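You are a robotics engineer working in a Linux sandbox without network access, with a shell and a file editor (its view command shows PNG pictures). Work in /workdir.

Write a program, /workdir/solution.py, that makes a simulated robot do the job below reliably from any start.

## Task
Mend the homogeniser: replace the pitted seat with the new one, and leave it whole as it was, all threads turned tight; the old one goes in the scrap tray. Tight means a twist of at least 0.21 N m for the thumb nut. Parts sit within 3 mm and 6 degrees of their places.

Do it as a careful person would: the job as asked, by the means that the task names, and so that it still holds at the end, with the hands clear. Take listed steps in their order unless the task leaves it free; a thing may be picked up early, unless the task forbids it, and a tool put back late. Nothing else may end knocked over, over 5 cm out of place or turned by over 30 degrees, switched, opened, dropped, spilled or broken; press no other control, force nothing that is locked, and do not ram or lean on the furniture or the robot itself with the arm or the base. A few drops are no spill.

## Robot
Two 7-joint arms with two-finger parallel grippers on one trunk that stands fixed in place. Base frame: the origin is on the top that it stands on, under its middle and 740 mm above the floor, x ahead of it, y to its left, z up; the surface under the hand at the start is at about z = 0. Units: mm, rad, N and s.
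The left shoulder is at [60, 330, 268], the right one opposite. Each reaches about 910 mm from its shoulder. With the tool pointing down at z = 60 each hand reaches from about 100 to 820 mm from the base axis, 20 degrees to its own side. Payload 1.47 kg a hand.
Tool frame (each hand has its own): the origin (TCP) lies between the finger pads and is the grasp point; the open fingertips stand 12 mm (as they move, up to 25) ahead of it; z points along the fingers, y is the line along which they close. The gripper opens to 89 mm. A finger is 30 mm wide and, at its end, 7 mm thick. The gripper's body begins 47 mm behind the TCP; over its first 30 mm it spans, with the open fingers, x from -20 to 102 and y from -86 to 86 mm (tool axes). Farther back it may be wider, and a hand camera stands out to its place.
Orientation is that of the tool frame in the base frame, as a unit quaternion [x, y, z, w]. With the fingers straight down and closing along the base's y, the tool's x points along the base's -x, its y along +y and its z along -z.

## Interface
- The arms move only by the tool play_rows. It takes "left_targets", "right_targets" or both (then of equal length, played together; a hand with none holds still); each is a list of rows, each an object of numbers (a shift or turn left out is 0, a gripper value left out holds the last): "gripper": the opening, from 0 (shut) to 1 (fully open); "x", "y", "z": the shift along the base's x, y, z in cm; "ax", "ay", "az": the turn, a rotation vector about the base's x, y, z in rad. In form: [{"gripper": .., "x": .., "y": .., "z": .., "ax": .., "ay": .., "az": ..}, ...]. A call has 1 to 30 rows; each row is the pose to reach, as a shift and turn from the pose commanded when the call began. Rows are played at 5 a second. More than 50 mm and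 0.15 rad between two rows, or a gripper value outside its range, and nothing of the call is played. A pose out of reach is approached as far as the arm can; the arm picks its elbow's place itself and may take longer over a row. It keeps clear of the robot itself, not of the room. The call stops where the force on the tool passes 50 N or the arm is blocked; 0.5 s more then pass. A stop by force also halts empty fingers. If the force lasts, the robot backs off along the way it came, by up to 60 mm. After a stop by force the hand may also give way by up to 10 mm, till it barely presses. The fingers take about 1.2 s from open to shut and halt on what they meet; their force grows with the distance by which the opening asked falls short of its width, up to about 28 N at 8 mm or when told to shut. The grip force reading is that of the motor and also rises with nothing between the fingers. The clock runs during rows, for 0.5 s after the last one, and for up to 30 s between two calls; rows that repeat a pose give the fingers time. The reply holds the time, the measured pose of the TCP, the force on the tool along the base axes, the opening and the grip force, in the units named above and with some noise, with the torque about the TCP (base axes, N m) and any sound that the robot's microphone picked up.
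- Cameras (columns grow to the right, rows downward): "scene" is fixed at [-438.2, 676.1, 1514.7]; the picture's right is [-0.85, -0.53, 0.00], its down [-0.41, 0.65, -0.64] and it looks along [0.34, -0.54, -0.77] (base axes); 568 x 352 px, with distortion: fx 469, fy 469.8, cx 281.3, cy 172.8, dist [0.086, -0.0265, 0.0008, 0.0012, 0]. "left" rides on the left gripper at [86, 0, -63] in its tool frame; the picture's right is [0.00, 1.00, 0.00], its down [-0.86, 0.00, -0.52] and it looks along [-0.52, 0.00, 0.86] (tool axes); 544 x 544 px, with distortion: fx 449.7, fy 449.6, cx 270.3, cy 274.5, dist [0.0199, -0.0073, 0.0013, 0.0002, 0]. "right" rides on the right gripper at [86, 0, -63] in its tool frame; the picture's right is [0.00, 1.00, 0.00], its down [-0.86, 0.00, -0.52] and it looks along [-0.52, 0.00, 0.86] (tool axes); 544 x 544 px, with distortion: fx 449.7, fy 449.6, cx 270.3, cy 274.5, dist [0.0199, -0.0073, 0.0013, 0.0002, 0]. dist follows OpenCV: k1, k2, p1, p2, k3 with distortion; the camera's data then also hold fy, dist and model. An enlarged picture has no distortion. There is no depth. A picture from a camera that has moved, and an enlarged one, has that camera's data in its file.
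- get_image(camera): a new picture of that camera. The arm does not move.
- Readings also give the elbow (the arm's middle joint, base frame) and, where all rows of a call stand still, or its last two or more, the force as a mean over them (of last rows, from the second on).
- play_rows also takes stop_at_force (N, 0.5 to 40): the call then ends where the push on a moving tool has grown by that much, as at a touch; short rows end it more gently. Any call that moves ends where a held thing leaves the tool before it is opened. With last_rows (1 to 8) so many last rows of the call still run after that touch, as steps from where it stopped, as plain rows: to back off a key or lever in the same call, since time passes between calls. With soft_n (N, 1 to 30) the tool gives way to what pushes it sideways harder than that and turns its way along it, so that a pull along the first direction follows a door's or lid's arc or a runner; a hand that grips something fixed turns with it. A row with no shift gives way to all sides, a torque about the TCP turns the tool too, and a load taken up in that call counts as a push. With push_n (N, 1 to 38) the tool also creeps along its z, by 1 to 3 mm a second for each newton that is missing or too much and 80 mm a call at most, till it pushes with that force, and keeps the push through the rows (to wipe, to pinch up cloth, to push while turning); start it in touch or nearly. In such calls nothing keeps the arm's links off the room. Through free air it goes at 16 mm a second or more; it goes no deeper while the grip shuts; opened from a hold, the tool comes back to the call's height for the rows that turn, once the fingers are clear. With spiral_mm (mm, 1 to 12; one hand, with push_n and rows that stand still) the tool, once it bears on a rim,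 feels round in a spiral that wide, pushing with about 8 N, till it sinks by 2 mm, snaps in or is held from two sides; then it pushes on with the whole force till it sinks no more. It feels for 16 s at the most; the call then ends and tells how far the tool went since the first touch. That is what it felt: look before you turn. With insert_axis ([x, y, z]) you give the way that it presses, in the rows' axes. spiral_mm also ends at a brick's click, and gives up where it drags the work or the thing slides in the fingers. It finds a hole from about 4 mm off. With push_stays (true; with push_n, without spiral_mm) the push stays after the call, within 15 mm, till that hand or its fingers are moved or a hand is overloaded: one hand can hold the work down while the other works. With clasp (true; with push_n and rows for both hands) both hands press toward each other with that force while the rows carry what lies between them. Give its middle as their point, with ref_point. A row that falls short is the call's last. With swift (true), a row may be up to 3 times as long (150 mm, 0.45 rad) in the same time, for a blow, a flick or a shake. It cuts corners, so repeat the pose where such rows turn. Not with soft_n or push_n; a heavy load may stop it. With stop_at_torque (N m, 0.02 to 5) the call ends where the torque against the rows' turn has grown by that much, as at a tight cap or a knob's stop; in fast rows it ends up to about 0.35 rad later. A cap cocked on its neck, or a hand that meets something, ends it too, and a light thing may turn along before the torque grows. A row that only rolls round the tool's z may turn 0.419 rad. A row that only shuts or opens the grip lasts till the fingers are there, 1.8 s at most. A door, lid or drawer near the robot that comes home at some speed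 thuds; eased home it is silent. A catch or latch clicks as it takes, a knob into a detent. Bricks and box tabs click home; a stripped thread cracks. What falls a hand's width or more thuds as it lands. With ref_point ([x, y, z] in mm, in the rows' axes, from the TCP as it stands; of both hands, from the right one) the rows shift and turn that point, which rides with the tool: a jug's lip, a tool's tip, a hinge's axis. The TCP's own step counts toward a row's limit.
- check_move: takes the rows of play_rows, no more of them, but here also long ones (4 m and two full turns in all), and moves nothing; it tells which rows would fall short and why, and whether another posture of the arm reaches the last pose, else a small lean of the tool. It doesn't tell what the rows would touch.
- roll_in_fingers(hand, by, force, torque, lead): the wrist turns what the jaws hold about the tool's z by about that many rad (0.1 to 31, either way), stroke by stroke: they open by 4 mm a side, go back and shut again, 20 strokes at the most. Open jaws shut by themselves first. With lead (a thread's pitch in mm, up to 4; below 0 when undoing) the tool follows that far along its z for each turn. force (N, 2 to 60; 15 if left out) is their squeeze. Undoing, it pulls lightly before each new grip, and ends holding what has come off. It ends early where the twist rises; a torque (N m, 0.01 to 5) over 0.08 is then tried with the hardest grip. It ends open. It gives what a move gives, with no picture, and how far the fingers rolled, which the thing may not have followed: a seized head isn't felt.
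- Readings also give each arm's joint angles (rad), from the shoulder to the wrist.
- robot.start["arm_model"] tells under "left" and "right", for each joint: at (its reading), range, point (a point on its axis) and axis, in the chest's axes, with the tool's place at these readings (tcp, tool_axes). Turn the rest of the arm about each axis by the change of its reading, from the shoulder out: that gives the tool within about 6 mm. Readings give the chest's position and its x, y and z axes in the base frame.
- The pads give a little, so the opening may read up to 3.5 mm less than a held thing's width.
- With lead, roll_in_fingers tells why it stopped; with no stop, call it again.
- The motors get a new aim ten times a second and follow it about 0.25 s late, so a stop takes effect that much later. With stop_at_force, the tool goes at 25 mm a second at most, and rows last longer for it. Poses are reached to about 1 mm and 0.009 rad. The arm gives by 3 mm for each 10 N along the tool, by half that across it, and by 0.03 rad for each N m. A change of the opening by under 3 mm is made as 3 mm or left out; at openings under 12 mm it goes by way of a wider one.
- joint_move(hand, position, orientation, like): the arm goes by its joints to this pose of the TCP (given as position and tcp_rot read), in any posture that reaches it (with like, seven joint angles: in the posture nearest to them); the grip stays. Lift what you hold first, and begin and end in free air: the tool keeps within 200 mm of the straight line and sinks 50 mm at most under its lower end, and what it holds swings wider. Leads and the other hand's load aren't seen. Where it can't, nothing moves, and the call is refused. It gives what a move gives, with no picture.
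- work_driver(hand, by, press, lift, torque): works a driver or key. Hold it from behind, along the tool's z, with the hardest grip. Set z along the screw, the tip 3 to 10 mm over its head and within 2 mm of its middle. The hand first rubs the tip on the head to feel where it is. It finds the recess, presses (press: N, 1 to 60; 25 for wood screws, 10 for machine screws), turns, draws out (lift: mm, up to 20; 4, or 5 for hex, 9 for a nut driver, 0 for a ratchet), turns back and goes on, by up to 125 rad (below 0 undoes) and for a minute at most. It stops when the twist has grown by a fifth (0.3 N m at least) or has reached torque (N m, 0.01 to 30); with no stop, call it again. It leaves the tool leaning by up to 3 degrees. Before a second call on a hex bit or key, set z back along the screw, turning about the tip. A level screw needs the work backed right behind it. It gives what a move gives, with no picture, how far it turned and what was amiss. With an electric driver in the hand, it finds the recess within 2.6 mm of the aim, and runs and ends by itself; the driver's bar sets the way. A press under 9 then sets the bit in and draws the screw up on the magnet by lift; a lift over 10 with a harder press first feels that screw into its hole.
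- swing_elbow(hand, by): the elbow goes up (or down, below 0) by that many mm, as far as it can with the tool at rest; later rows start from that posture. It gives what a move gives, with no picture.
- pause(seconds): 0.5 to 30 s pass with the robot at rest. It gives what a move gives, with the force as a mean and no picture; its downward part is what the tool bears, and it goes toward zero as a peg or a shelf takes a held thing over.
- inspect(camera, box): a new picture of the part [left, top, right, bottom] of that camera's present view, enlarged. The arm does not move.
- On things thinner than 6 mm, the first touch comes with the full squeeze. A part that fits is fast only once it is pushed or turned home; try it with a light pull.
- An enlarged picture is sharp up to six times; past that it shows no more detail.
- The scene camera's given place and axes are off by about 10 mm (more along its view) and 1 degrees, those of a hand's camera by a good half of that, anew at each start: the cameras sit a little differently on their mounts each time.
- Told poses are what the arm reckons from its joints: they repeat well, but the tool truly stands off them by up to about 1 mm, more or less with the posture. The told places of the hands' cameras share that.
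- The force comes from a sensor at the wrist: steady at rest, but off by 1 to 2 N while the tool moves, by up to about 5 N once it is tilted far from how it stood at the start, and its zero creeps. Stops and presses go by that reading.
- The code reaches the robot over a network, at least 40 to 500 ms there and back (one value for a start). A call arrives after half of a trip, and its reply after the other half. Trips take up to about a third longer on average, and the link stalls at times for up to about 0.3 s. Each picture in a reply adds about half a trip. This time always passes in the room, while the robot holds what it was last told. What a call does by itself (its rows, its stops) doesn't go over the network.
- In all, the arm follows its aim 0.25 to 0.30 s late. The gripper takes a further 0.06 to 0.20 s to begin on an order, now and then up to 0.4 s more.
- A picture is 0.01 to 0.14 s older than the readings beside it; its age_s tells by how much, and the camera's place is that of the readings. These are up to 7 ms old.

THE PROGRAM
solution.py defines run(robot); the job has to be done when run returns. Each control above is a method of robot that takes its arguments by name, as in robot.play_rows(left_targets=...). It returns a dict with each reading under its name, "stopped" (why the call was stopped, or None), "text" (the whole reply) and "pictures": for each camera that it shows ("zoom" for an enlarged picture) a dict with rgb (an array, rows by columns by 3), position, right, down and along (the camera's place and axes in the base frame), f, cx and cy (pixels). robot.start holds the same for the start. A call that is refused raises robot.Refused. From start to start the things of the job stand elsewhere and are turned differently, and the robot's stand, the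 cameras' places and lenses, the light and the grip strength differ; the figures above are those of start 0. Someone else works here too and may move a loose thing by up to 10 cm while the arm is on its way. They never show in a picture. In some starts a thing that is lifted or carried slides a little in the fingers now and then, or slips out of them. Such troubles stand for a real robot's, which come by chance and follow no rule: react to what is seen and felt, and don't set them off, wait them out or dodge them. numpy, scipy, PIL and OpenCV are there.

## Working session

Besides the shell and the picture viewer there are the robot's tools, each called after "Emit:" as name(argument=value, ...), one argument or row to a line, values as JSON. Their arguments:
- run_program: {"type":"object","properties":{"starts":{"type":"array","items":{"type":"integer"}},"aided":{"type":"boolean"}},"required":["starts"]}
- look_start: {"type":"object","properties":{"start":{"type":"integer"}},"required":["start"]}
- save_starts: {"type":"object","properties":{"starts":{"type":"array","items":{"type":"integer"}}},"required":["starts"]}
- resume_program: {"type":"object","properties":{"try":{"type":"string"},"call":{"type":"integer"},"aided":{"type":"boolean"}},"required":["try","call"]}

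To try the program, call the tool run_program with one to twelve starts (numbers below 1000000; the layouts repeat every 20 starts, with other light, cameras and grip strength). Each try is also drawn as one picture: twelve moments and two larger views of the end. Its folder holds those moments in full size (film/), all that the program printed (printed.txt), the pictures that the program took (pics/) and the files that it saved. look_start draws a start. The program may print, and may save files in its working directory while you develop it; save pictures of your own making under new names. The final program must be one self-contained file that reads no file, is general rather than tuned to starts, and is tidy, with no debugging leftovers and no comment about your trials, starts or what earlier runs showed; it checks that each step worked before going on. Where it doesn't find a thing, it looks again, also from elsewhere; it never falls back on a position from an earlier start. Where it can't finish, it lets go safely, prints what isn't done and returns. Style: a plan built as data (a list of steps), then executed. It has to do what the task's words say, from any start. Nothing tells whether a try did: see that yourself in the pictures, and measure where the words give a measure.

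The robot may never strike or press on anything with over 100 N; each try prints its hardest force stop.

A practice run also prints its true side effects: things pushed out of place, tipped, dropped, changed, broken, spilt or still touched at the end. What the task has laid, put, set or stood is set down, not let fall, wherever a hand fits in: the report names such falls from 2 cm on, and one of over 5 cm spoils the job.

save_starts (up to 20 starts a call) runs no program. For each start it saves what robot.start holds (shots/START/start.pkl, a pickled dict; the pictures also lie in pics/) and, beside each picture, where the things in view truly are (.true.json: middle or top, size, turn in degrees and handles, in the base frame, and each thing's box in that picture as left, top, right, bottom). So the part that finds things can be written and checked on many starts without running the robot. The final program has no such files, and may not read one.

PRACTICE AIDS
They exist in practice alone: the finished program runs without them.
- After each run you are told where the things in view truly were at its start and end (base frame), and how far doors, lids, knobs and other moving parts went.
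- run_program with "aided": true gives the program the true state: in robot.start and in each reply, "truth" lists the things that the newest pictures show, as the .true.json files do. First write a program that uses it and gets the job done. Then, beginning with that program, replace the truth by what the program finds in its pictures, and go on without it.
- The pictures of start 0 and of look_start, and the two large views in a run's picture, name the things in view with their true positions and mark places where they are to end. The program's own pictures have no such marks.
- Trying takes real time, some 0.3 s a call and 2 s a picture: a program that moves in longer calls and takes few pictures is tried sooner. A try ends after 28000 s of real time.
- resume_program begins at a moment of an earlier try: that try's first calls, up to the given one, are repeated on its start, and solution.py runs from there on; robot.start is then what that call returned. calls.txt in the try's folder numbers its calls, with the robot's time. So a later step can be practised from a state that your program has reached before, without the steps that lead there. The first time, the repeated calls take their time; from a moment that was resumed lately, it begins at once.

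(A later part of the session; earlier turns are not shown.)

```bash
cd /workdir; cat src/0_head.py src/1_geometry.py src/3_things.py src/4_scene.py
```

```text
"""Mends the homogeniser: takes it apart, swaps the pitted seat for the new one and builds it up again.

Things are found by drawing models of their edges onto the pictures of the hand cameras. The job is the list
PLAN at the end of this file. Each step looks before it acts, checks what it did, and is tried again if needed.
Lengths are in mm and angles in degrees, unless a name says otherwise; a pose is a 4 x 4 matrix.
"""
import copy
import itertools

import cv2
import numpy as np
from scipy import ndimage, optimize
from scipy.spatial.transform import Rotation


class Trouble(Exception):
    """A step did not go as it should."""


# ------------------------------------------------------------------------------------------------ geometry

inverse = np.linalg.inv


def frame(position=(0, 0, 0), rotation=None):
    pose = np.eye(4)
    pose[:3, 3] = position
    if rotation is not None:
        pose[:3, :3] = rotation.as_matrix()
    return pose


def shift(x=0.0, y=0.0, z=0.0):
    return frame((x, y, z))


def spin(axis, degrees):
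    return frame(rotation=Rotation.from_euler(axis, degrees, degrees=True))


def upright(x, y, z, yaw):
    return shift(x, y, z) @ spin("z", yaw)


def pointing_down(x, y, z, yaw, pitch=0.0):
    """A pose of the tool with its camera on the side that the yaw names; a pitch raises that side."""
    return upright(x, y, z, yaw) @ spin("x", 180) @ spin("y", pitch)


def at_height(pose, z):
    return shift(z=z - pose[2, 3]) @ pose


def turned(pose, degrees):
    """The pose turned about the vertical through its origin."""
    return upright(*pose[:3, 3], degrees) @ shift(*-pose[:3, 3]) @ pose


def nudge(step):
    """The pose for a shift and a rotation vector (rad)."""
    return frame(step[:3], Rotation.from_rotvec(step[3:]))


def step_between(start, end):
    """The shift and the rotation vector (rad), in the base's axes, that lead from one pose to the other."""
    return np.r_[end[:3, 3] - start[:3, 3], Rotation.from_matrix(end[:3, :3] @ start[:3, :3].T).as_rotvec()]


def stepped(pose, step):
    return frame(pose[:3, 3] + step[:3], Rotation.from_rotvec(step[3:]) * Rotation.from_matrix(pose[:3, :3]))


def line(start, end, mm, radians=0.1):
    """Poses from start (left out) to end, no farther apart than given."""
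    step = step_between(start, end)
    count = int(np.ceil(max(np.linalg.norm(step[:3]) / mm, np.linalg.norm(step[3:]) / radians, 0.5)))
    return [stepped(start, step * k / count) for k in range(1, count + 1)]


def apply(pose, points):
    return np.asarray(points, float) @ pose[:3, :3].T + pose[:3, 3]


def wrap(degrees):
    return (degrees + 180.0) % 360.0 - 180.0


def yaw_of(pose):
    return np.degrees(np.arctan2(pose[1, 0], pose[0, 0]))


def heading_of(tool):
    """The side on which a tool has its camera, whatever its pitch."""
    return np.degrees(np.arctan2(tool[0, 1], -tool[1, 1]))


def tilt_of(pose):
    return np.degrees(np.arccos(np.clip(pose[2, 2], -1, 1)))


def lean_of(pose):
    """The side to which a tilted pose leans."""
    return np.degrees(np.arctan2(pose[1, 2], pose[0, 2]))


def apart(one, other):
    """The level distance between two poses."""
    return np.linalg.norm(one[:2, 3] - other[:2, 3])


def unit(vectors):
    return vectors / np.maximum(np.linalg.norm(vectors, axis=-1, keepdims=True), 1e-9)


def grid(half, step, heights=(0,)):
    """Shifts that cover a square round the origin, at each of the heights."""
    across = np.arange(-(half // step), half // step + 1) * step
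    return np.array(list(itertools.product(across, across, heights)), float)


# ------------------------------------------------------------------------------------------------ shapes
# A shape lists its edges as points with tangents, and tells which points it hides from an eye.
# Its weight says how much its edges count when a model is drawn onto a picture.

def slab_crossing(low, high, start, step):
    step = np.where(np.abs(step) < 1e-9, 1e-9, step)
    a, b = (low - start) / step, (high - start) / step
    return np.minimum(a, b), np.maximum(a, b)


def round_edge(x, z, radius, spacing):
    angle = np.linspace(0, 2 * np.pi, max(16, int(2 * np.pi * radius / spacing)), endpoint=False)
    c, s = np.cos(angle), np.sin(angle)
    return np.c_[x + radius * c, radius * s, z + 0 * c], np.c_[-s, c, 0 * c]


def straight_edge(start, end, spacing):
    start, end = np.asarray(start, float), np.asarray(end, float)
    count = max(2, int(np.linalg.norm(end - start) / spacing))
    share = (np.arange(count) + 0.5)[:, None] / count
    return start + share * (end - start), np.tile(unit(end - start), (count, 1))


class Box:
    def __init__(self, length, width, foot, top, x=0.0, y=0.0, weight=1.0):
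        self.low = np.array([x - length / 2, y - width / 2, foot])
        self.high = np.array([x + length / 2, y + width / 2, top])
        self.weight = weight

    def edges(self, eye, spacing):
        lines = []
        for axis, *others in ((0, 1, 2), (1, 0, 2), (2, 0, 1)):
            for ends in itertools.product((self.low, self.high), repeat=2):
                start, end = self.low.copy(), self.high.copy()
                for k, corner in zip(others, ends):
                    start[k] = end[k] = corner[k]
                lines.append(straight_edge(start, end, 2 * spacing))
        return lines

    def hides(self, points, eye):
        near, far = slab_crossing(self.low + 0.15, self.high - 0.15, points, eye - points)
        return np.maximum(near.max(1), 0) < np.minimum(far.min(1), 1)


class Round:
    """A cylinder along z, with a chamfer round its top."""

    def __init__(self, radius, foot, top, x=0.0, chamfer=0.0, weight=1.0):
        self.radius, self.foot, self.top, self.chamfer, self.weight = radius, foot, top, chamfer, weight
        self.centre = np.array([x, 0.0])

    def edges(self, eye, spacing):
        lines = [round_edge(self.centre[0], self.foot, self.radius, spacing),
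                 round_edge(self.centre[0], self.top, self.radius - self.chamfer, spacing)]
        towards = eye[:2] - self.centre
        reach = np.linalg.norm(towards)
        if reach > 1.2 * self.radius:
            for side in (-1, 1):
                angle = np.arctan2(towards[1], towards[0]) + side * np.arccos(self.radius / reach)
                x, y = self.centre + self.radius * np.array([np.cos(angle), np.sin(angle)])
                lines.append(straight_edge((x, y, self.foot), (x, y, self.top - self.chamfer), spacing))
        return lines

    def hides(self, points, eye):
        start, step = points[:, :2] - self.centre, (eye - points)[:, :2]
        a, b = np.maximum((step ** 2).sum(1), 1e-9), (start * step).sum(1)
        square = b ** 2 - a * ((start ** 2).sum(1) - (self.radius - 0.15) ** 2)
        root = np.sqrt(np.maximum(square, 0))
        near, far = slab_crossing(self.foot + 0.15, self.top - 0.15, points[:, 2], eye[2] - points[:, 2])
        near, far = np.maximum(near, (-b - root) / a), np.minimum(far, (root - b) / a)
        return (square > 0) & (np.maximum(near, 0) < np.minimum(far, 1))


class Hole:
    """The mouth of a hole in a face at the given height."""

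    def __init__(self, radius, height, x=0.0, weight=1.0):
        self.radius, self.height, self.x, self.weight = radius, height, x, weight

    def edges(self, eye, spacing):
        return [round_edge(self.x, self.height, self.radius, spacing / 2)]

    def hides(self, points, eye):
        return np.zeros(len(points), bool)


class Rim(Hole):
    """The straight sides of an open tray's rim."""

    def __init__(self, length, width, height, corner, weight=1.0):
        self.half, self.height, self.corner, self.weight = np.array([length, width]) / 2, height, corner, weight

    def edges(self, eye, spacing):
        (x, y), z, corner = self.half, self.height, self.corner
        return [straight_edge(*ends, 2 * spacing) for side in (-1, 1) for ends in (
            ((corner - x, side * y, z), (x - corner, side * y, z)),
            ((side * x, corner - y, z), (side * x, y - corner, z)))]


class Placed:
    """A shape at a pose."""

    def __init__(self, shape, pose, weight=1.0):
        self.shape, self.pose, self.back, self.weight = shape, pose, inverse(pose), weight * shape.weight

    def edges(self, eye, spacing):
        return [(apply(self.pose, points), tangents @ self.pose[:3, :3].T)
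                for points, tangents in self.shape.edges(apply(self.back, eye), spacing)]

    def hides(self, points, eye):
        return self.shape.hides(apply(self.back, points), apply(self.back, eye))


def hidden(shapes, points, eye):
    return np.any([np.zeros(len(points), bool)] + [shape.hides(points, eye) for shape in shapes], axis=0)


def points_on(shapes, spacing=3.0):
    return np.vstack([points for shape in shapes for points, _ in shape.edges(np.zeros(3), spacing)])


# ------------------------------------------------------------------------------------------------ things

STUD_TOP = 121.0        # heights on the block count from the bench
THREAD_START = 113.5    # where a nut's foot rests before the thread takes it
PITCH = 1.25
TRAY_FLOOR = 4.0


class Thing:
    """What is known of a thing. Its frame has the origin in the middle of its foot and x along its length.

    width is what the fingers span, grasp the height of the TCP over its foot. It belongs on its base at the
    pose home, and gets there by sliding down as far as slide.
    """

    def __init__(self, name, shapes, colour, width=0.0, grasp=130.0, base=None, home=None, slide=0.0):
        self.name, self.shapes, self.colour, self.width, self.grasp = name, shapes, colour, width, grasp
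        self.base, self.home, self.slide = base, home, slide
        self.on, self.offset = base, home       # the thing or hand that bears it, and its pose there
        self.fallen = False                     # whether it was let fall, and so may lie in any way
        self.last_known = None                  # its pose when it was last seen for sure or let go
        self.dead_ends = []                     # places where it seemed to be, but was not
        self.screwed = 0.0                      # how far it has gone down a thread, by the count of its turns
        self.points = points_on(shapes)
        self.middle = (self.points.min(0) + self.points.max(0)) / 2
        self.core = self.middle + 0.7 * (self.points - self.middle)
        self.radius = np.linalg.norm(self.points[:, :2], axis=1).max()
        self.round = not any(isinstance(shape, Box) for shape in shapes)
        self.reversible = name.endswith(("seat", "spring", "yoke"))     # whether its top and its foot are alike

    @property
    def pose(self):
        return self.offset if self.on is None else self.on.pose @ self.offset

    @property
    def place(self):
        return self.base.pose @ self.home

    @property
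    def fitted(self):
        """Whether it is on its base, though maybe not right down."""
        return self.base is not None and self.on is self.base

    @property
    def centre(self):
        return apply(self.pose, self.middle)

    @property
    def bottom(self):
        return apply(self.pose, self.points)[:, 2].min()

    @property
    def tipped(self):
        return tilt_of(self.pose) > 12

    @property
    def on_its_side(self):
        return not self.round and tilt_of(self.pose) > 60

    @property
    def parked(self):
        """Whether it stands upright on the bench or in a tray."""
        return not self.fitted and tilt_of(self.pose) < 3 and self.bottom < TRAY_FLOOR + 2

    @property
    def astray(self):
        return not (self.parked or self.fitted)

    def put(self, pose, on=None):
        self.on, self.offset = on, pose if on is None else inverse(on.pose) @ pose

    def surprise(self, pose):
        """What speaks against a find at that pose: things roll, or are moved, only so far."""
        return 0.0 if self.last_known is None else np.clip(apart(pose, self.last_known) - 80, 0, 150) / 1000

    def chain(self):
        """The things that bear it, from the lowest up, and itself."""
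        return (self.on.chain() if isinstance(self.on, Thing) else []) + [self]

    def is_home(self):
        """Whether it sits within 3 mm and 6 degrees of its place; it cannot lie deeper than that."""
        off = inverse(self.place) @ self.pose
        askew = 0 if self.round else abs(wrap(2 * yaw_of(off))) / 2
        return self.fitted and np.linalg.norm((*off[:2, 3], max(off[2, 3], 0))) < 3 and max(tilt_of(off), askew) < 6

    def attitudes(self, way):
        """Its poses, with the middle at the origin, when "standing" or "lying" on the flat, or "perched" on others."""
        if not self.round:
            leans = {"standing": [("y", 0)], "lying": [("x", 90), ("x", -90)],
                     "perched": zip("yyyyyxx", (-22, -10, 0, 10, 22, -20, 20))}
            turns = range(-90, 90, 6)
        else:
            angles = {"standing": [0], "lying": [90] if self.reversible else [41, 90, 180],
                      "perched": [0, 20, 40, 65, 90] + ([] if self.reversible else [135, 180])}
            leans = {way: [("y", angle) for angle in angles[way]]}
            turns = range(0, 360, 20 if way == "perched" else 10)
        before = 0 if self.offset is None else yaw_of(self.pose)
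        return [spin("z", before + turn) @ spin(axis, lean) @ shift(*-self.middle) for axis, lean in leans[way]
                for turn in (turns if lean % 180 or not self.round else [0])]


def make_things():
    ends = (-40, 40)
    tray = [Rim(130, 110, 17, 8), Box(126, 106, 0, TRAY_FLOOR, weight=0),
            *(Box(128, 3, 0, 17, y=y, weight=0) for y in (-52.5, 52.5)),
            *(Box(3, 108, 0, 17, x=x, weight=0) for x in (-62.5, 62.5))]
    seat = [Round(12, 0, 17, weight=0.4), Hole(12, 17, weight=0.3), Hole(11, 18, weight=0.3), Hole(3, 18), Hole(3, 0)]
    nut = [Round(8, 0, 5.5), Round(14.4, 5.5, 17), Hole(4.2, 17), Hole(4.2, 0)]
    block = Thing("block", [Box(170, 120, 0, 8.5), Box(111.6, 60, 8.5, 29.6), Hole(12.5, 29.6, weight=0),
                            *(Round(3.9, 30, 100, x, weight=0.5) for x in ends),
                            *(Round(3.9, 100, STUD_TOP, x, chamfer=1) for x in ends)], "steel")
    guide = Thing("guide", [Box(106, 38, 0, 28), *(Hole(5, z, x) for x in ends for z in (0, 28))], "tan",
                  38, 37.5, block, shift(z=30), 91)
    plunger = Thing("plunger", [Round(6, 0, 20), Round(13, 20, 28), Round(4.3, 28, 70, chamfer=1.3)], "steel",
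                    8, 78, guide, shift(z=12), 16)
    things = {thing.name: thing for thing in (
        block, guide, plunger,
        Thing("spring", [Round(10, 2, 22), Hole(6, 22)], "blue", 21, 32, plunger, shift(z=28), 42),
        Thing("yoke", [Box(106, 26, 0, 12), *(Hole(5, z, x) for x in (0, *ends) for z in (0, 12))], "steel",
              26, 26.5, block, shift(z=94), 27),
        Thing("first nut", nut, "black", 29, 27.5, block, shift(40, 0, 106), 15),
        Thing("second nut", nut, "black", 29, 27.5, block, shift(-40, 0, 106), 15),
        Thing("pitted seat", seat, "rust", 24, 32.5, block, shift(z=24), 6),
        Thing("new seat", seat, "steel", 24, 32.5, block, shift(z=24), 6),
        Thing("scrap tray", tray, "red"),
        Thing("spares tray", tray, "green"))}
    things["new seat"].on, things["new seat"].offset = things["spares tray"], shift(z=TRAY_FLOOR)
    return things


# ------------------------------------------------------------------------------------------------ the scene

PLAIN = 0.58    # the score from which no other ways of resting are tried
SURE = 0.42     # the least score for which a thing counts as seen
LIKELY = 0.35   # the least score for which a find is followed up
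WAYS = (("standing", 0.0), ("lying", 0.03), ("perched", 0.1))   # in which a thing may rest, and the doubt of each


class Scene:
    """Where the things are believed to be, and the ways to check that against a view."""

    def __init__(self):
        self.things, self.bench = make_things(), Bench()
        self.trays = [self.things["scrap tray"], self.things["spares tray"]]

    def known(self):
        return [thing for thing in self.things.values() if thing.chain()[0].offset is not None]

    def load(self, thing):
        """The thing and all that it bears."""
        return [other for other in self.things.values() if thing in other.chain()]

    def riders(self, thing):
        """The parts that belong on the thing, from the lowest up."""
        return [rider for part in self.things.values() if part.base is thing for rider in (part, *self.riders(part))]

    def besides(self, thing):
        return [other for other in self.known() if thing not in other.chain()]

    def whole(self, thing):
        """The shapes of the thing and of all that it bears, in its frame."""
        return thing.shapes + [Placed(shape, other.offset) for other in self.things.values() if other.on is thing
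                               for shape in self.whole(other)]

    def tray_at(self, pose):
        return next((tray for tray in self.trays if tray.offset is not None
                     and (np.abs(inverse(tray.pose) @ pose)[:2, 3] < (61, 51)).all()), None)

    def shapes_of(self, things):
        return [Placed(shape, thing.pose) for thing in things for shape in thing.shapes]

    def recognise(self, view, thing, trials, leeway, blur=1.5, axes=np.eye(4), with_load=False):
        """The best fit to the thing's edges and colour that the trials lead to, and its score (0 to 1)."""
        shapes = self.whole(thing) if with_load else thing.shapes
        others = self.shapes_of(other for other in (self.besides(thing) if with_load else self.known())
                                if other is not thing)
        coloured, best = view.coloured(thing.colour), (None, 0.0)
        for pose in search(view, shapes, trials, blur, others):
            pose, support = fit(view, shapes, pose, leeway, others, 2 + 2 * blur, axes, 0.6 if with_load else 0.35)
            core = apply(pose, thing.core)
            core = core[view.shows(core, others)]
            share = view.pick(coloured, core).sum() / max(len(core), 1)
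            best = max(best, (pose, support * min(1.0, share / 0.5)), key=lambda item: item[1])
        return best

    def in_fingers(self, view, thing):
        axes, middle = thing.on.pose, shift(*thing.middle)
        shifts = apply(axes, grid(8, 1, (-0.6, 0.6))[:, (0, 2, 1)]) - axes[:3, 3]
        trials = [(thing.pose @ middle @ spin("y", pitch) @ inverse(middle), shifts)
                  for pitch in ((0, -9, 9) if thing.round else (0, -5, 5, -10, 10))]
        leeway = (3, 1, 1, 0, 0.5, 0) if thing.round else (3, 1, 1, 0, 2, 0.5)
        return self.recognise(view, thing, trials, leeway, axes=axes)

    def on_base(self, view, thing):
        trials = [(thing.place @ shift(z=z), grid(0, 1, range(-3, 3))) for z in np.arange(0, thing.slide + 3, 6)]
        leeway = (1, 0.1, 3, 0, 0, 0) if thing.round else (1, 1, 3, 1, 1, 1)
        pose, score = self.recognise(view, thing, trials, leeway, axes=spin("z", yaw_of(view.pose)))
        return pose, score if score and pose[2, 3] > thing.place[2, 3] - 5 else 0.0

    def standing(self, view, thing):
        turns = (0,) if thing.round else (0, -3, 3)
        trials = [(turned(thing.pose, turn), grid(10, 1)) for turn in turns]
        return self.recognise(view, thing, trials, (3, 3, 0, 0, 0, max(turns)))

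    def anywhere(self, view, thing, way):
        """Tries the thing, at rest on whatever is known to be there, wherever the view shows its colour."""
        blur = 2.5 if thing.base else 3.0
        step = (3 if way == "perched" else 1.5) * blur * view.eye[2] / view.focal[0]
        likely = ndimage.binary_closing(view.coloured(thing.colour) & ~view.bare(), iterations=6 if thing.base else 12)
        spots = grid(1.3 * view.eye[2], step) + (*view.eye[:2], 0)
        relief = self.bench.relief(self.besides(thing) if thing.base else [])
        if thing.base:
            spots = spots[self.bench.in_sight(spots, view.eye)]
        if way == "perched":
            spots = spots[self.bench.at(self.bench.widened(relief, thing.radius) > TRAY_FLOOR + 1, spots)]
        for taken in thing.dead_ends + [other.centre for other in self.besides(thing) if other.shapes is thing.shapes]:
            spots = spots[np.linalg.norm((spots - taken)[:, :2], axis=1) > 15]
        trials, ground = [], self.bench.at(relief, spots)
        for pose in thing.attitudes(way):
            body = apply(pose, thing.points)
            some = spots + np.outer(ground - body[:, 2].min(), (0, 0, 1))
            if way == "perched":
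                body = body[::len(body) // 40 + 1] * (0.7, 0.7, 1)
                some[:, 2] = np.maximum(some[:, 2], (self.bench.at(relief, spots[:, None] + body) - body[:, 2]).max(1))
            some = some[view.pick(likely, some) & ((ground < TRAY_FLOOR + 1) | (way == "perched"))]
            trials.append((pose, some[view.shows(some)]))
        if not thing.base:
            leeway = (8, 8, 5, 0.5, 0.5, 5)
        elif way == "perched":
            leeway = (8, 8, 0 if thing.round else 5, 10, 10, 10)
        else:
            leeway = (8, 8, 0, 0, 0, 10)
        return self.recognise(view, thing, trials, leeway, blur, with_load=True)

    def confirm(self, view, thing):
        """Looks for the thing close to where it is believed to be, and notes its pose if it is there."""
        where = self.in_fingers if isinstance(thing.on, Hand) else self.on_base if thing.fitted else self.standing
        pose, score = where(view, thing)
        if score > SURE:
            thing.put(pose, thing.on)
            thing.last_known = pose
        return score > SURE

    def discover(self, views, thing):
        """Looks for the thing all over the views, and notes the likeliest pose, if there is any."""
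        finds = []
        for view in views:
            unexplained = view.without(self.shapes_of(self.besides(thing)))
            for way, doubt in WAYS if thing.base else WAYS[:1]:
                if thing.base and any(score > PLAIN for score, _, _ in finds):
                    break
                pose, score = self.anywhere(unexplained, thing, way)
                if score and (way != "perched" or apply(pose, thing.points)[:, 2].min() > -2.5):
                    finds.append((score - doubt - thing.surprise(pose), pose, None))
            if thing.base:
                pose, score = self.on_base(view, thing)
                finds.append((score + 0.03, pose, thing.base))
        score, pose, base = max(finds, key=lambda item: item[0], default=(0, None, None))
        if score < (LIKELY if thing.base else SURE):
            return False
        if thing.base:
            thing.put(pose, base or self.tray_at(pose))
            thing.fallen |= thing.astray
        else:
            thing.put(upright(*pose[:2, 3], 0, yaw_of(pose)))
        return True


class Bench:
    """A map of the bench from above. Whatever has not been seen to be bare counts as tall."""

    CELL = 4.0
    TALL = 270.0
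    ROBOT = ((0, 0, 68), (60, 330, 130), (60, -330, 130))   # x, y and radius of the post and of the arms' feet

    def __init__(self):
        x, y = np.meshgrid(np.arange(-300, 900, self.CELL), np.arange(-1000, 1000, self.CELL), indexing="ij")
        self.cells = np.dstack([x, y, 0 * x])
        self.bare = np.zeros(x.shape, bool)
        self.robot = np.any([np.hypot(x - ahead, y - aside) < radius for ahead, aside, radius in self.ROBOT], axis=0)

    def index(self, points):
        cells = np.rint((points[..., :2] - self.cells[0, 0, :2]) / self.CELL)
        return np.clip(cells, 0, np.array(self.bare.shape) - 1).astype(np.int32)

    def at(self, layer, points):
        return layer[tuple(np.moveaxis(self.index(points), -1, 0))]

    def under(self, points):
        corners = cv2.convexHull(np.ascontiguousarray(self.index(points)[:, ::-1]))
        return cv2.fillConvexPoly(np.zeros(self.bare.shape, np.uint8), corners, 1) > 0

    def learn(self, views, things):
        """Notes what the views show to be bare; the known things and their shadows stand on bare bench, too."""
        cells = self.cells.reshape(-1, 3)
        for view in views:
            self.bare |= (view.shows(cells) & view.pick(view.bare(), cells)).reshape(self.bare.shape)
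        for thing in things:
            self.bare |= ndimage.distance_transform_edt(~self.under(apply(thing.pose, thing.points))) * self.CELL < 40
        self.bare = ~ndimage.binary_opening(~self.bare, iterations=3, border_value=1)

    def in_sight(self, spots, eye):
        """Whether the spots lie on the bench with nothing unknown, such as a picture, between them and the eye."""
        shares = np.linspace(0, min(1, self.TALL / eye[2]), 12)[:, None]
        rays = spots[:, None] * (1 - shares) + eye * shares
        return self.at(ndimage.binary_dilation(self.bare, iterations=4), rays).all(1) & ~self.at(self.robot, spots)

    def relief(self, things, margin=0.0):
        """How high the things stand in each cell, or within the margin of it."""
        ground = np.zeros(self.bare.shape)
        for thing in things:
            for shape in (shape for shape in thing.shapes if not isinstance(shape, Hole)):
                points = apply(thing.pose, points_on([shape], 10))
                ground = np.maximum(ground, self.under(points) * points[:, 2].max())
        return self.widened(ground, margin)

    def heights(self, things, margin=0.0):
        """The relief, together with the robot and all that is unknown."""
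        return np.maximum(self.relief(things, margin), self.widened(self.TALL * (self.robot | ~self.bare), margin))

    def widened(self, ground, margin):
        return ndimage.maximum_filter(ground, 2 * int(margin / self.CELL) + 1)

    def lowest(self, ground, body, pose):
        """The height of the pose at which the body (points in its frame) would touch down."""
        points = apply(pose, body)
        return pose[2, 3] + (self.at(ground, points) - points[:, 2]).max()

    def room(self, things):
        """How much bare bench there is round each cell, with those things on it."""
        return ndimage.distance_transform_edt(self.heights(things) == 0) * self.CELL

    def spots(self, things, room):
        """Places with so much room round them."""
        return self.cells[::5, ::5][self.room(things)[::5, ::5] > room]
```

```bash
cd /workdir; cat src/5_hand.py src/7_plan.py
```

```text
# ------------------------------------------------------------------------------------------------ hands

FULL_GAP = 88.8


def fingertip(gap):
    """How far the fingertips stand ahead of the TCP."""
    return 25 - 13 * (gap / FULL_GAP) ** 2


def fingers(gap):
    """The fingers as boxes in the tool's frame, widening towards the wrist."""
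    return [Box(30, thick, -47, ahead, y=side * (gap + thick) / 2)
            for side in (-1, 1) for thick, ahead in ((8, fingertip(gap)), (15, 0), (28, -20))]


def hull(gap):
    """Points round the whole hand, in the tool's frame: fingers, body, camera with its bracket, and wrist."""
    return points_on(fingers(gap) + [Box(44, gap + 84, -77, -47), Box(42, 50, -90, -47, x=81),
                                     Box(40, 50, -90, -67, x=40), Box(80, 80, -250, -120)], 5)


class Hand:
    """One arm: its readings, the pose last commanded (aim), its camera and what it holds."""

    def __init__(self, robot, side):
        self.robot, self.side = robot, side
        self.sign = 1 if side == "left" else -1
        self.shoulder = shift(60, 330 * self.sign)
        self.rest = pointing_down(330, 620 * self.sign, 400, 0)
        self.posture = [*robot.start[f"{side}_joint angles"][:6], 0.0]
        self.note(robot.start)
        self.aim = self.arrival = self.pose     # arrival is where its last journey through free air ended
        self.camera = inverse(self.pose) @ camera_pose(robot.start["pictures"][side])   # in the tool's frame
        self.white = None
        self.held, self.span = None, 0.0
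        self.failures = []      # poses of the tool that this arm could not get to

    def note(self, reply):
        side = self.side
        self.pose = frame(reply[f"{side}_position"], Rotation.from_quat(reply[f"{side}_tcp_rot"]))
        self.gap = reply[f"{side}_finger_gap"]
        self.bend, self.wrist = np.degrees(reply[f"{side}_joint angles"][5:]) * (1, self.sign)

    def look(self):
        picture = self.robot.get_image(camera=self.side)["pictures"][self.side]
        view = View(picture, self.pose @ self.camera, [Placed(box, self.pose) for box in fingers(self.gap)], self.white)
        self.white = view.white
        return view

    def bearing(self, pose):
        return np.degrees(np.arctan2(*(pose - self.shoulder)[1::-1, 3]))

    def winding(self, pose):
        """About how far the wrist is turned from the middle of its range in that pose."""
        return wrap(heading_of(pose) - self.bearing(pose))

    def turn_to(self, pose):
        """The turn about the vertical that leads to the pose without passing the wrist's limit."""
        now = self.wrist + wrap(self.winding(self.aim) - self.wrist)
        return self.winding(pose) - now + wrap(self.bearing(pose) - self.bearing(self.aim))

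    def stretch(self, pose):
        """How awkward the pose is for this arm: near 0 where it is easy, over 1 where it is hardly in reach,
        too near to either shoulder, or so that the fingers point outward and the wrist hangs low."""
        distance, slant = apart(pose @ shift(z=-150), self.shoulder), pose[:2, 2]
        outward = max(0, slant @ unit((pose - self.shoulder)[:2, 3])) * np.linalg.norm(slant)
        near = (195 / max(distance, 1)) ** 8 + (205 / max(apart(pose, shift(20, -290 * self.sign)), 1)) ** 12
        return (distance / 690) ** 6 + distance / 4000 + near + (outward / 0.35) ** 4

    def strain(self, pose):
        """The stretch, and more for a wrist near its limit or a camera near the other arm."""
        room = apart(pose @ shift(x=95), shift(60, -330 * self.sign))
        return self.stretch(pose) + (self.winding(pose) / 140) ** 4 + (110 / max(room, 1)) ** 8

    def rows(self, poses, gap=None):
        rows, turn = [], np.zeros(3)
        for pose in poses:
            step = step_between(self.aim, pose)
            turn = min(step[3:], step[3:] - 2 * np.pi * unit(step[3:]), key=lambda way: np.linalg.norm(way - turn))
            rows.append(dict(zip(("x", "y", "z", "ax", "ay", "az"), map(float, (*step[:3] / 10, *turn)))))
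        if gap is not None:
            rows[0]["gripper"] = float(np.clip(gap / FULL_GAP, 0, 1))
        return {f"{self.side}_targets": rows}

    def can_play(self, poses):
        some = poses[::-(len(poses) // 30 + 1)][::-1]
        return "fall short" not in self.robot.check_move(**self.rows(some))["text"]

    def play(self, poses, gap=None, **guard):
        """Plays the poses as rows, and tells whether the guard (a stop at a force or torque) ended them."""
        for first in range(0, len(poses), 30):
            path = [self.aim] + poses[first:first + 30]
            reply = self.robot.play_rows(**self.rows(path[1:], gap), **guard)
            self.note(reply)
            stop = reply["stopped"]
            if stop:
                path = [pose for start, end in zip(path, path[1:]) for pose in line(start, end, 0.5, 0.01)]
            self.aim = min(path if stop else path[-1:], key=self.miss)
            short = self.miss(self.aim) > 4 and "out of reach" in reply["text"]
            if self.miss(self.aim) > 4:
                self.aim = self.pose
            if self.held and ("left the tool" in (stop or "") or abs(self.gap - self.span) > 5):
                raise Trouble(f"the {self.let_go(fallen=True).name} slipped out of the fingers")
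            if (stop or short) and not (stop and (guard or gap is not None)):
                self.failures.append(self.aim)
                raise Trouble(f"the {self.side} hand could not go on ({stop or 'out of reach'})")
            if stop:
                return True
        return False

    def miss(self, pose):
        return np.linalg.norm(step_between(pose, self.pose) * ([1] * 3 + [50] * 3))

    def move(self, pose, mm=25.0, gap=None, **guard):
        return self.play(line(self.aim, pose, mm), gap, **guard)

    def move_to_height(self, z, mm=25.0, **guard):
        return self.move(at_height(self.aim, z), mm, **guard)

    def arrive(self, goal):
        """Ends a journey. An elbow that has swung aside uses up the wrist's range, and is brought back up.
        In free air the hand is where it was told to be, so any drift of the aim can be taken out."""
        if abs(wrap(self.wrist - self.winding(self.aim))) > 25:
            self.note(self.robot.swing_elbow(hand=self.side, by=300))
        if self.miss(self.aim) > 1.5:
            self.aim = self.pose
        self.arrival = goal

    def unflip(self):
        """Lifts a wrist that has bent the wrong way clear of things, and brings it back to its usual posture."""
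        ways = (line(self.aim, at_height(self.aim, z), 25) for z in range(420, 180, -40))
        self.play(next(filter(self.can_play, ways), []))
        goal = pointing_down(*self.aim[:2, 3], 420, self.bearing(self.aim))
        self.note(self.robot.joint_move(hand=self.side, position=goal[:3, 3].tolist(), like=self.posture,
                                        orientation=Rotation.from_matrix(goal[:3, :3]).as_quat().tolist()))
        self.aim = self.pose

    def grip(self, gap):
        """Sets the fingers; a jolt halts them, so they get a second order then."""
        if self.play([self.aim], gap):
            self.play([self.aim], gap)

    def seize(self, thing):
        """Takes note that the shut fingers hold the thing; they have centred it and turned it their way."""
        least, most = (-14, 8) if thing.fallen and thing.round else (-4, 2.5)
        if not least < self.gap - thing.width < most:
            thing.dead_ends += [thing.centre] * thing.fallen
            raise Trouble(f"the fingers missed the {thing.name}")
        local = inverse(self.pose) @ thing.pose @ shift(*thing.middle)
        lean = spin("y", np.degrees(np.arctan2(local[0, 2], local[2, 2])) if thing.round and thing.astray else 180)
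        about = spin("z", 180 if thing.round or local[0, 0] > 0 else 0)
        thing.put(self.pose @ shift(local[0, 3], 0, local[2, 3]) @ lean @ about @ shift(*-thing.middle), self)
        self.held, self.span, thing.dead_ends = thing, self.gap, []

    def let_go(self, fallen=False):
        """Takes note that the thing has left the fingers: down onto its base if it was over it, else the bench."""
        thing, self.held = self.held, None
        thing.fallen, thing.last_known = thing.fallen or fallen, thing.pose
        if apart(thing.pose, thing.place) < 5:
            thing.put(thing.place, thing.base)
        else:
            thing.put(upright(*thing.centre[:2], 0, yaw_of(thing.pose)))
        return thing

    def feel(self):
        """Feels round for the hole that the held thing has just missed, and follows it in."""
        self.note(self.robot.play_rows(**self.rows([self.aim]), push_n=8, spiral_mm=4))
        self.aim = self.pose

    def turn(self, degrees, **guard):
        """Turns the tool about the vertical and follows a thread as it does so; above 0 undoes."""
        end = shift(z=PITCH * degrees / 360) @ turned(self.aim, degrees)
        return self.play(line(self.aim, end, 10, 0.4), **guard)

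    def roll(self, degrees, twist):
        """Screws what is between the fingers down with the hardest grip; tells whether it came to take the twist."""
        reply = self.robot.roll_in_fingers(hand=self.side, by=np.radians(degrees), force=60, torque=twist, lead=PITCH)
        self.note(reply)
        self.aim = self.pose
        return "rose to the torque asked for" in (reply["stopped"] or "")


# ------------------------------------------------------------------------------------------------ the plan

PLAN = [
    ("survey",),
    ("calibrate", "left"),
    ("calibrate", "right"),
    ("unscrew", "first nut"),
    ("unscrew", "second nut"),
    ("take_off", "yoke"),
    ("take_off", "guide"),
    ("scrap", "pitted seat"),
    ("fit", "new seat"),
    ("fit", "guide"),
    ("fit", "plunger"),
    ("fit", "spring"),
    ("fit", "yoke"),
    ("fit", "second nut"),
    ("fit", "first nut"),
    ("run_down", "first nut"),
    ("run_down", "second nut"),
    ("tighten", "second nut", "first nut"),
    ("inspect", "yoke", "first nut", "second nut"),
]
TRIES = 8


def run(robot):
    job = Job(robot)

    def attempt(action, *names):
        try:
            getattr(job, action)(*names)
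            return True
        except (Trouble, robot.Refused) as trouble:
            print(f"{action.replace('_', ' ')} {', '.join(names)}: {trouble}")
            return False

    def perform(step):
        for _ in range(TRIES):
            if attempt(*step):
                return True
            if not any(map(attempt, ("free_hand", "free_hand", "set_down"))):
                break
        return False

    left = list(itertools.dropwhile(perform, PLAN))
    attempt("stand_clear")
    print("Not done: " + "; ".join(" ".join(step) for step in left) if left else "The homogeniser is mended.")
```

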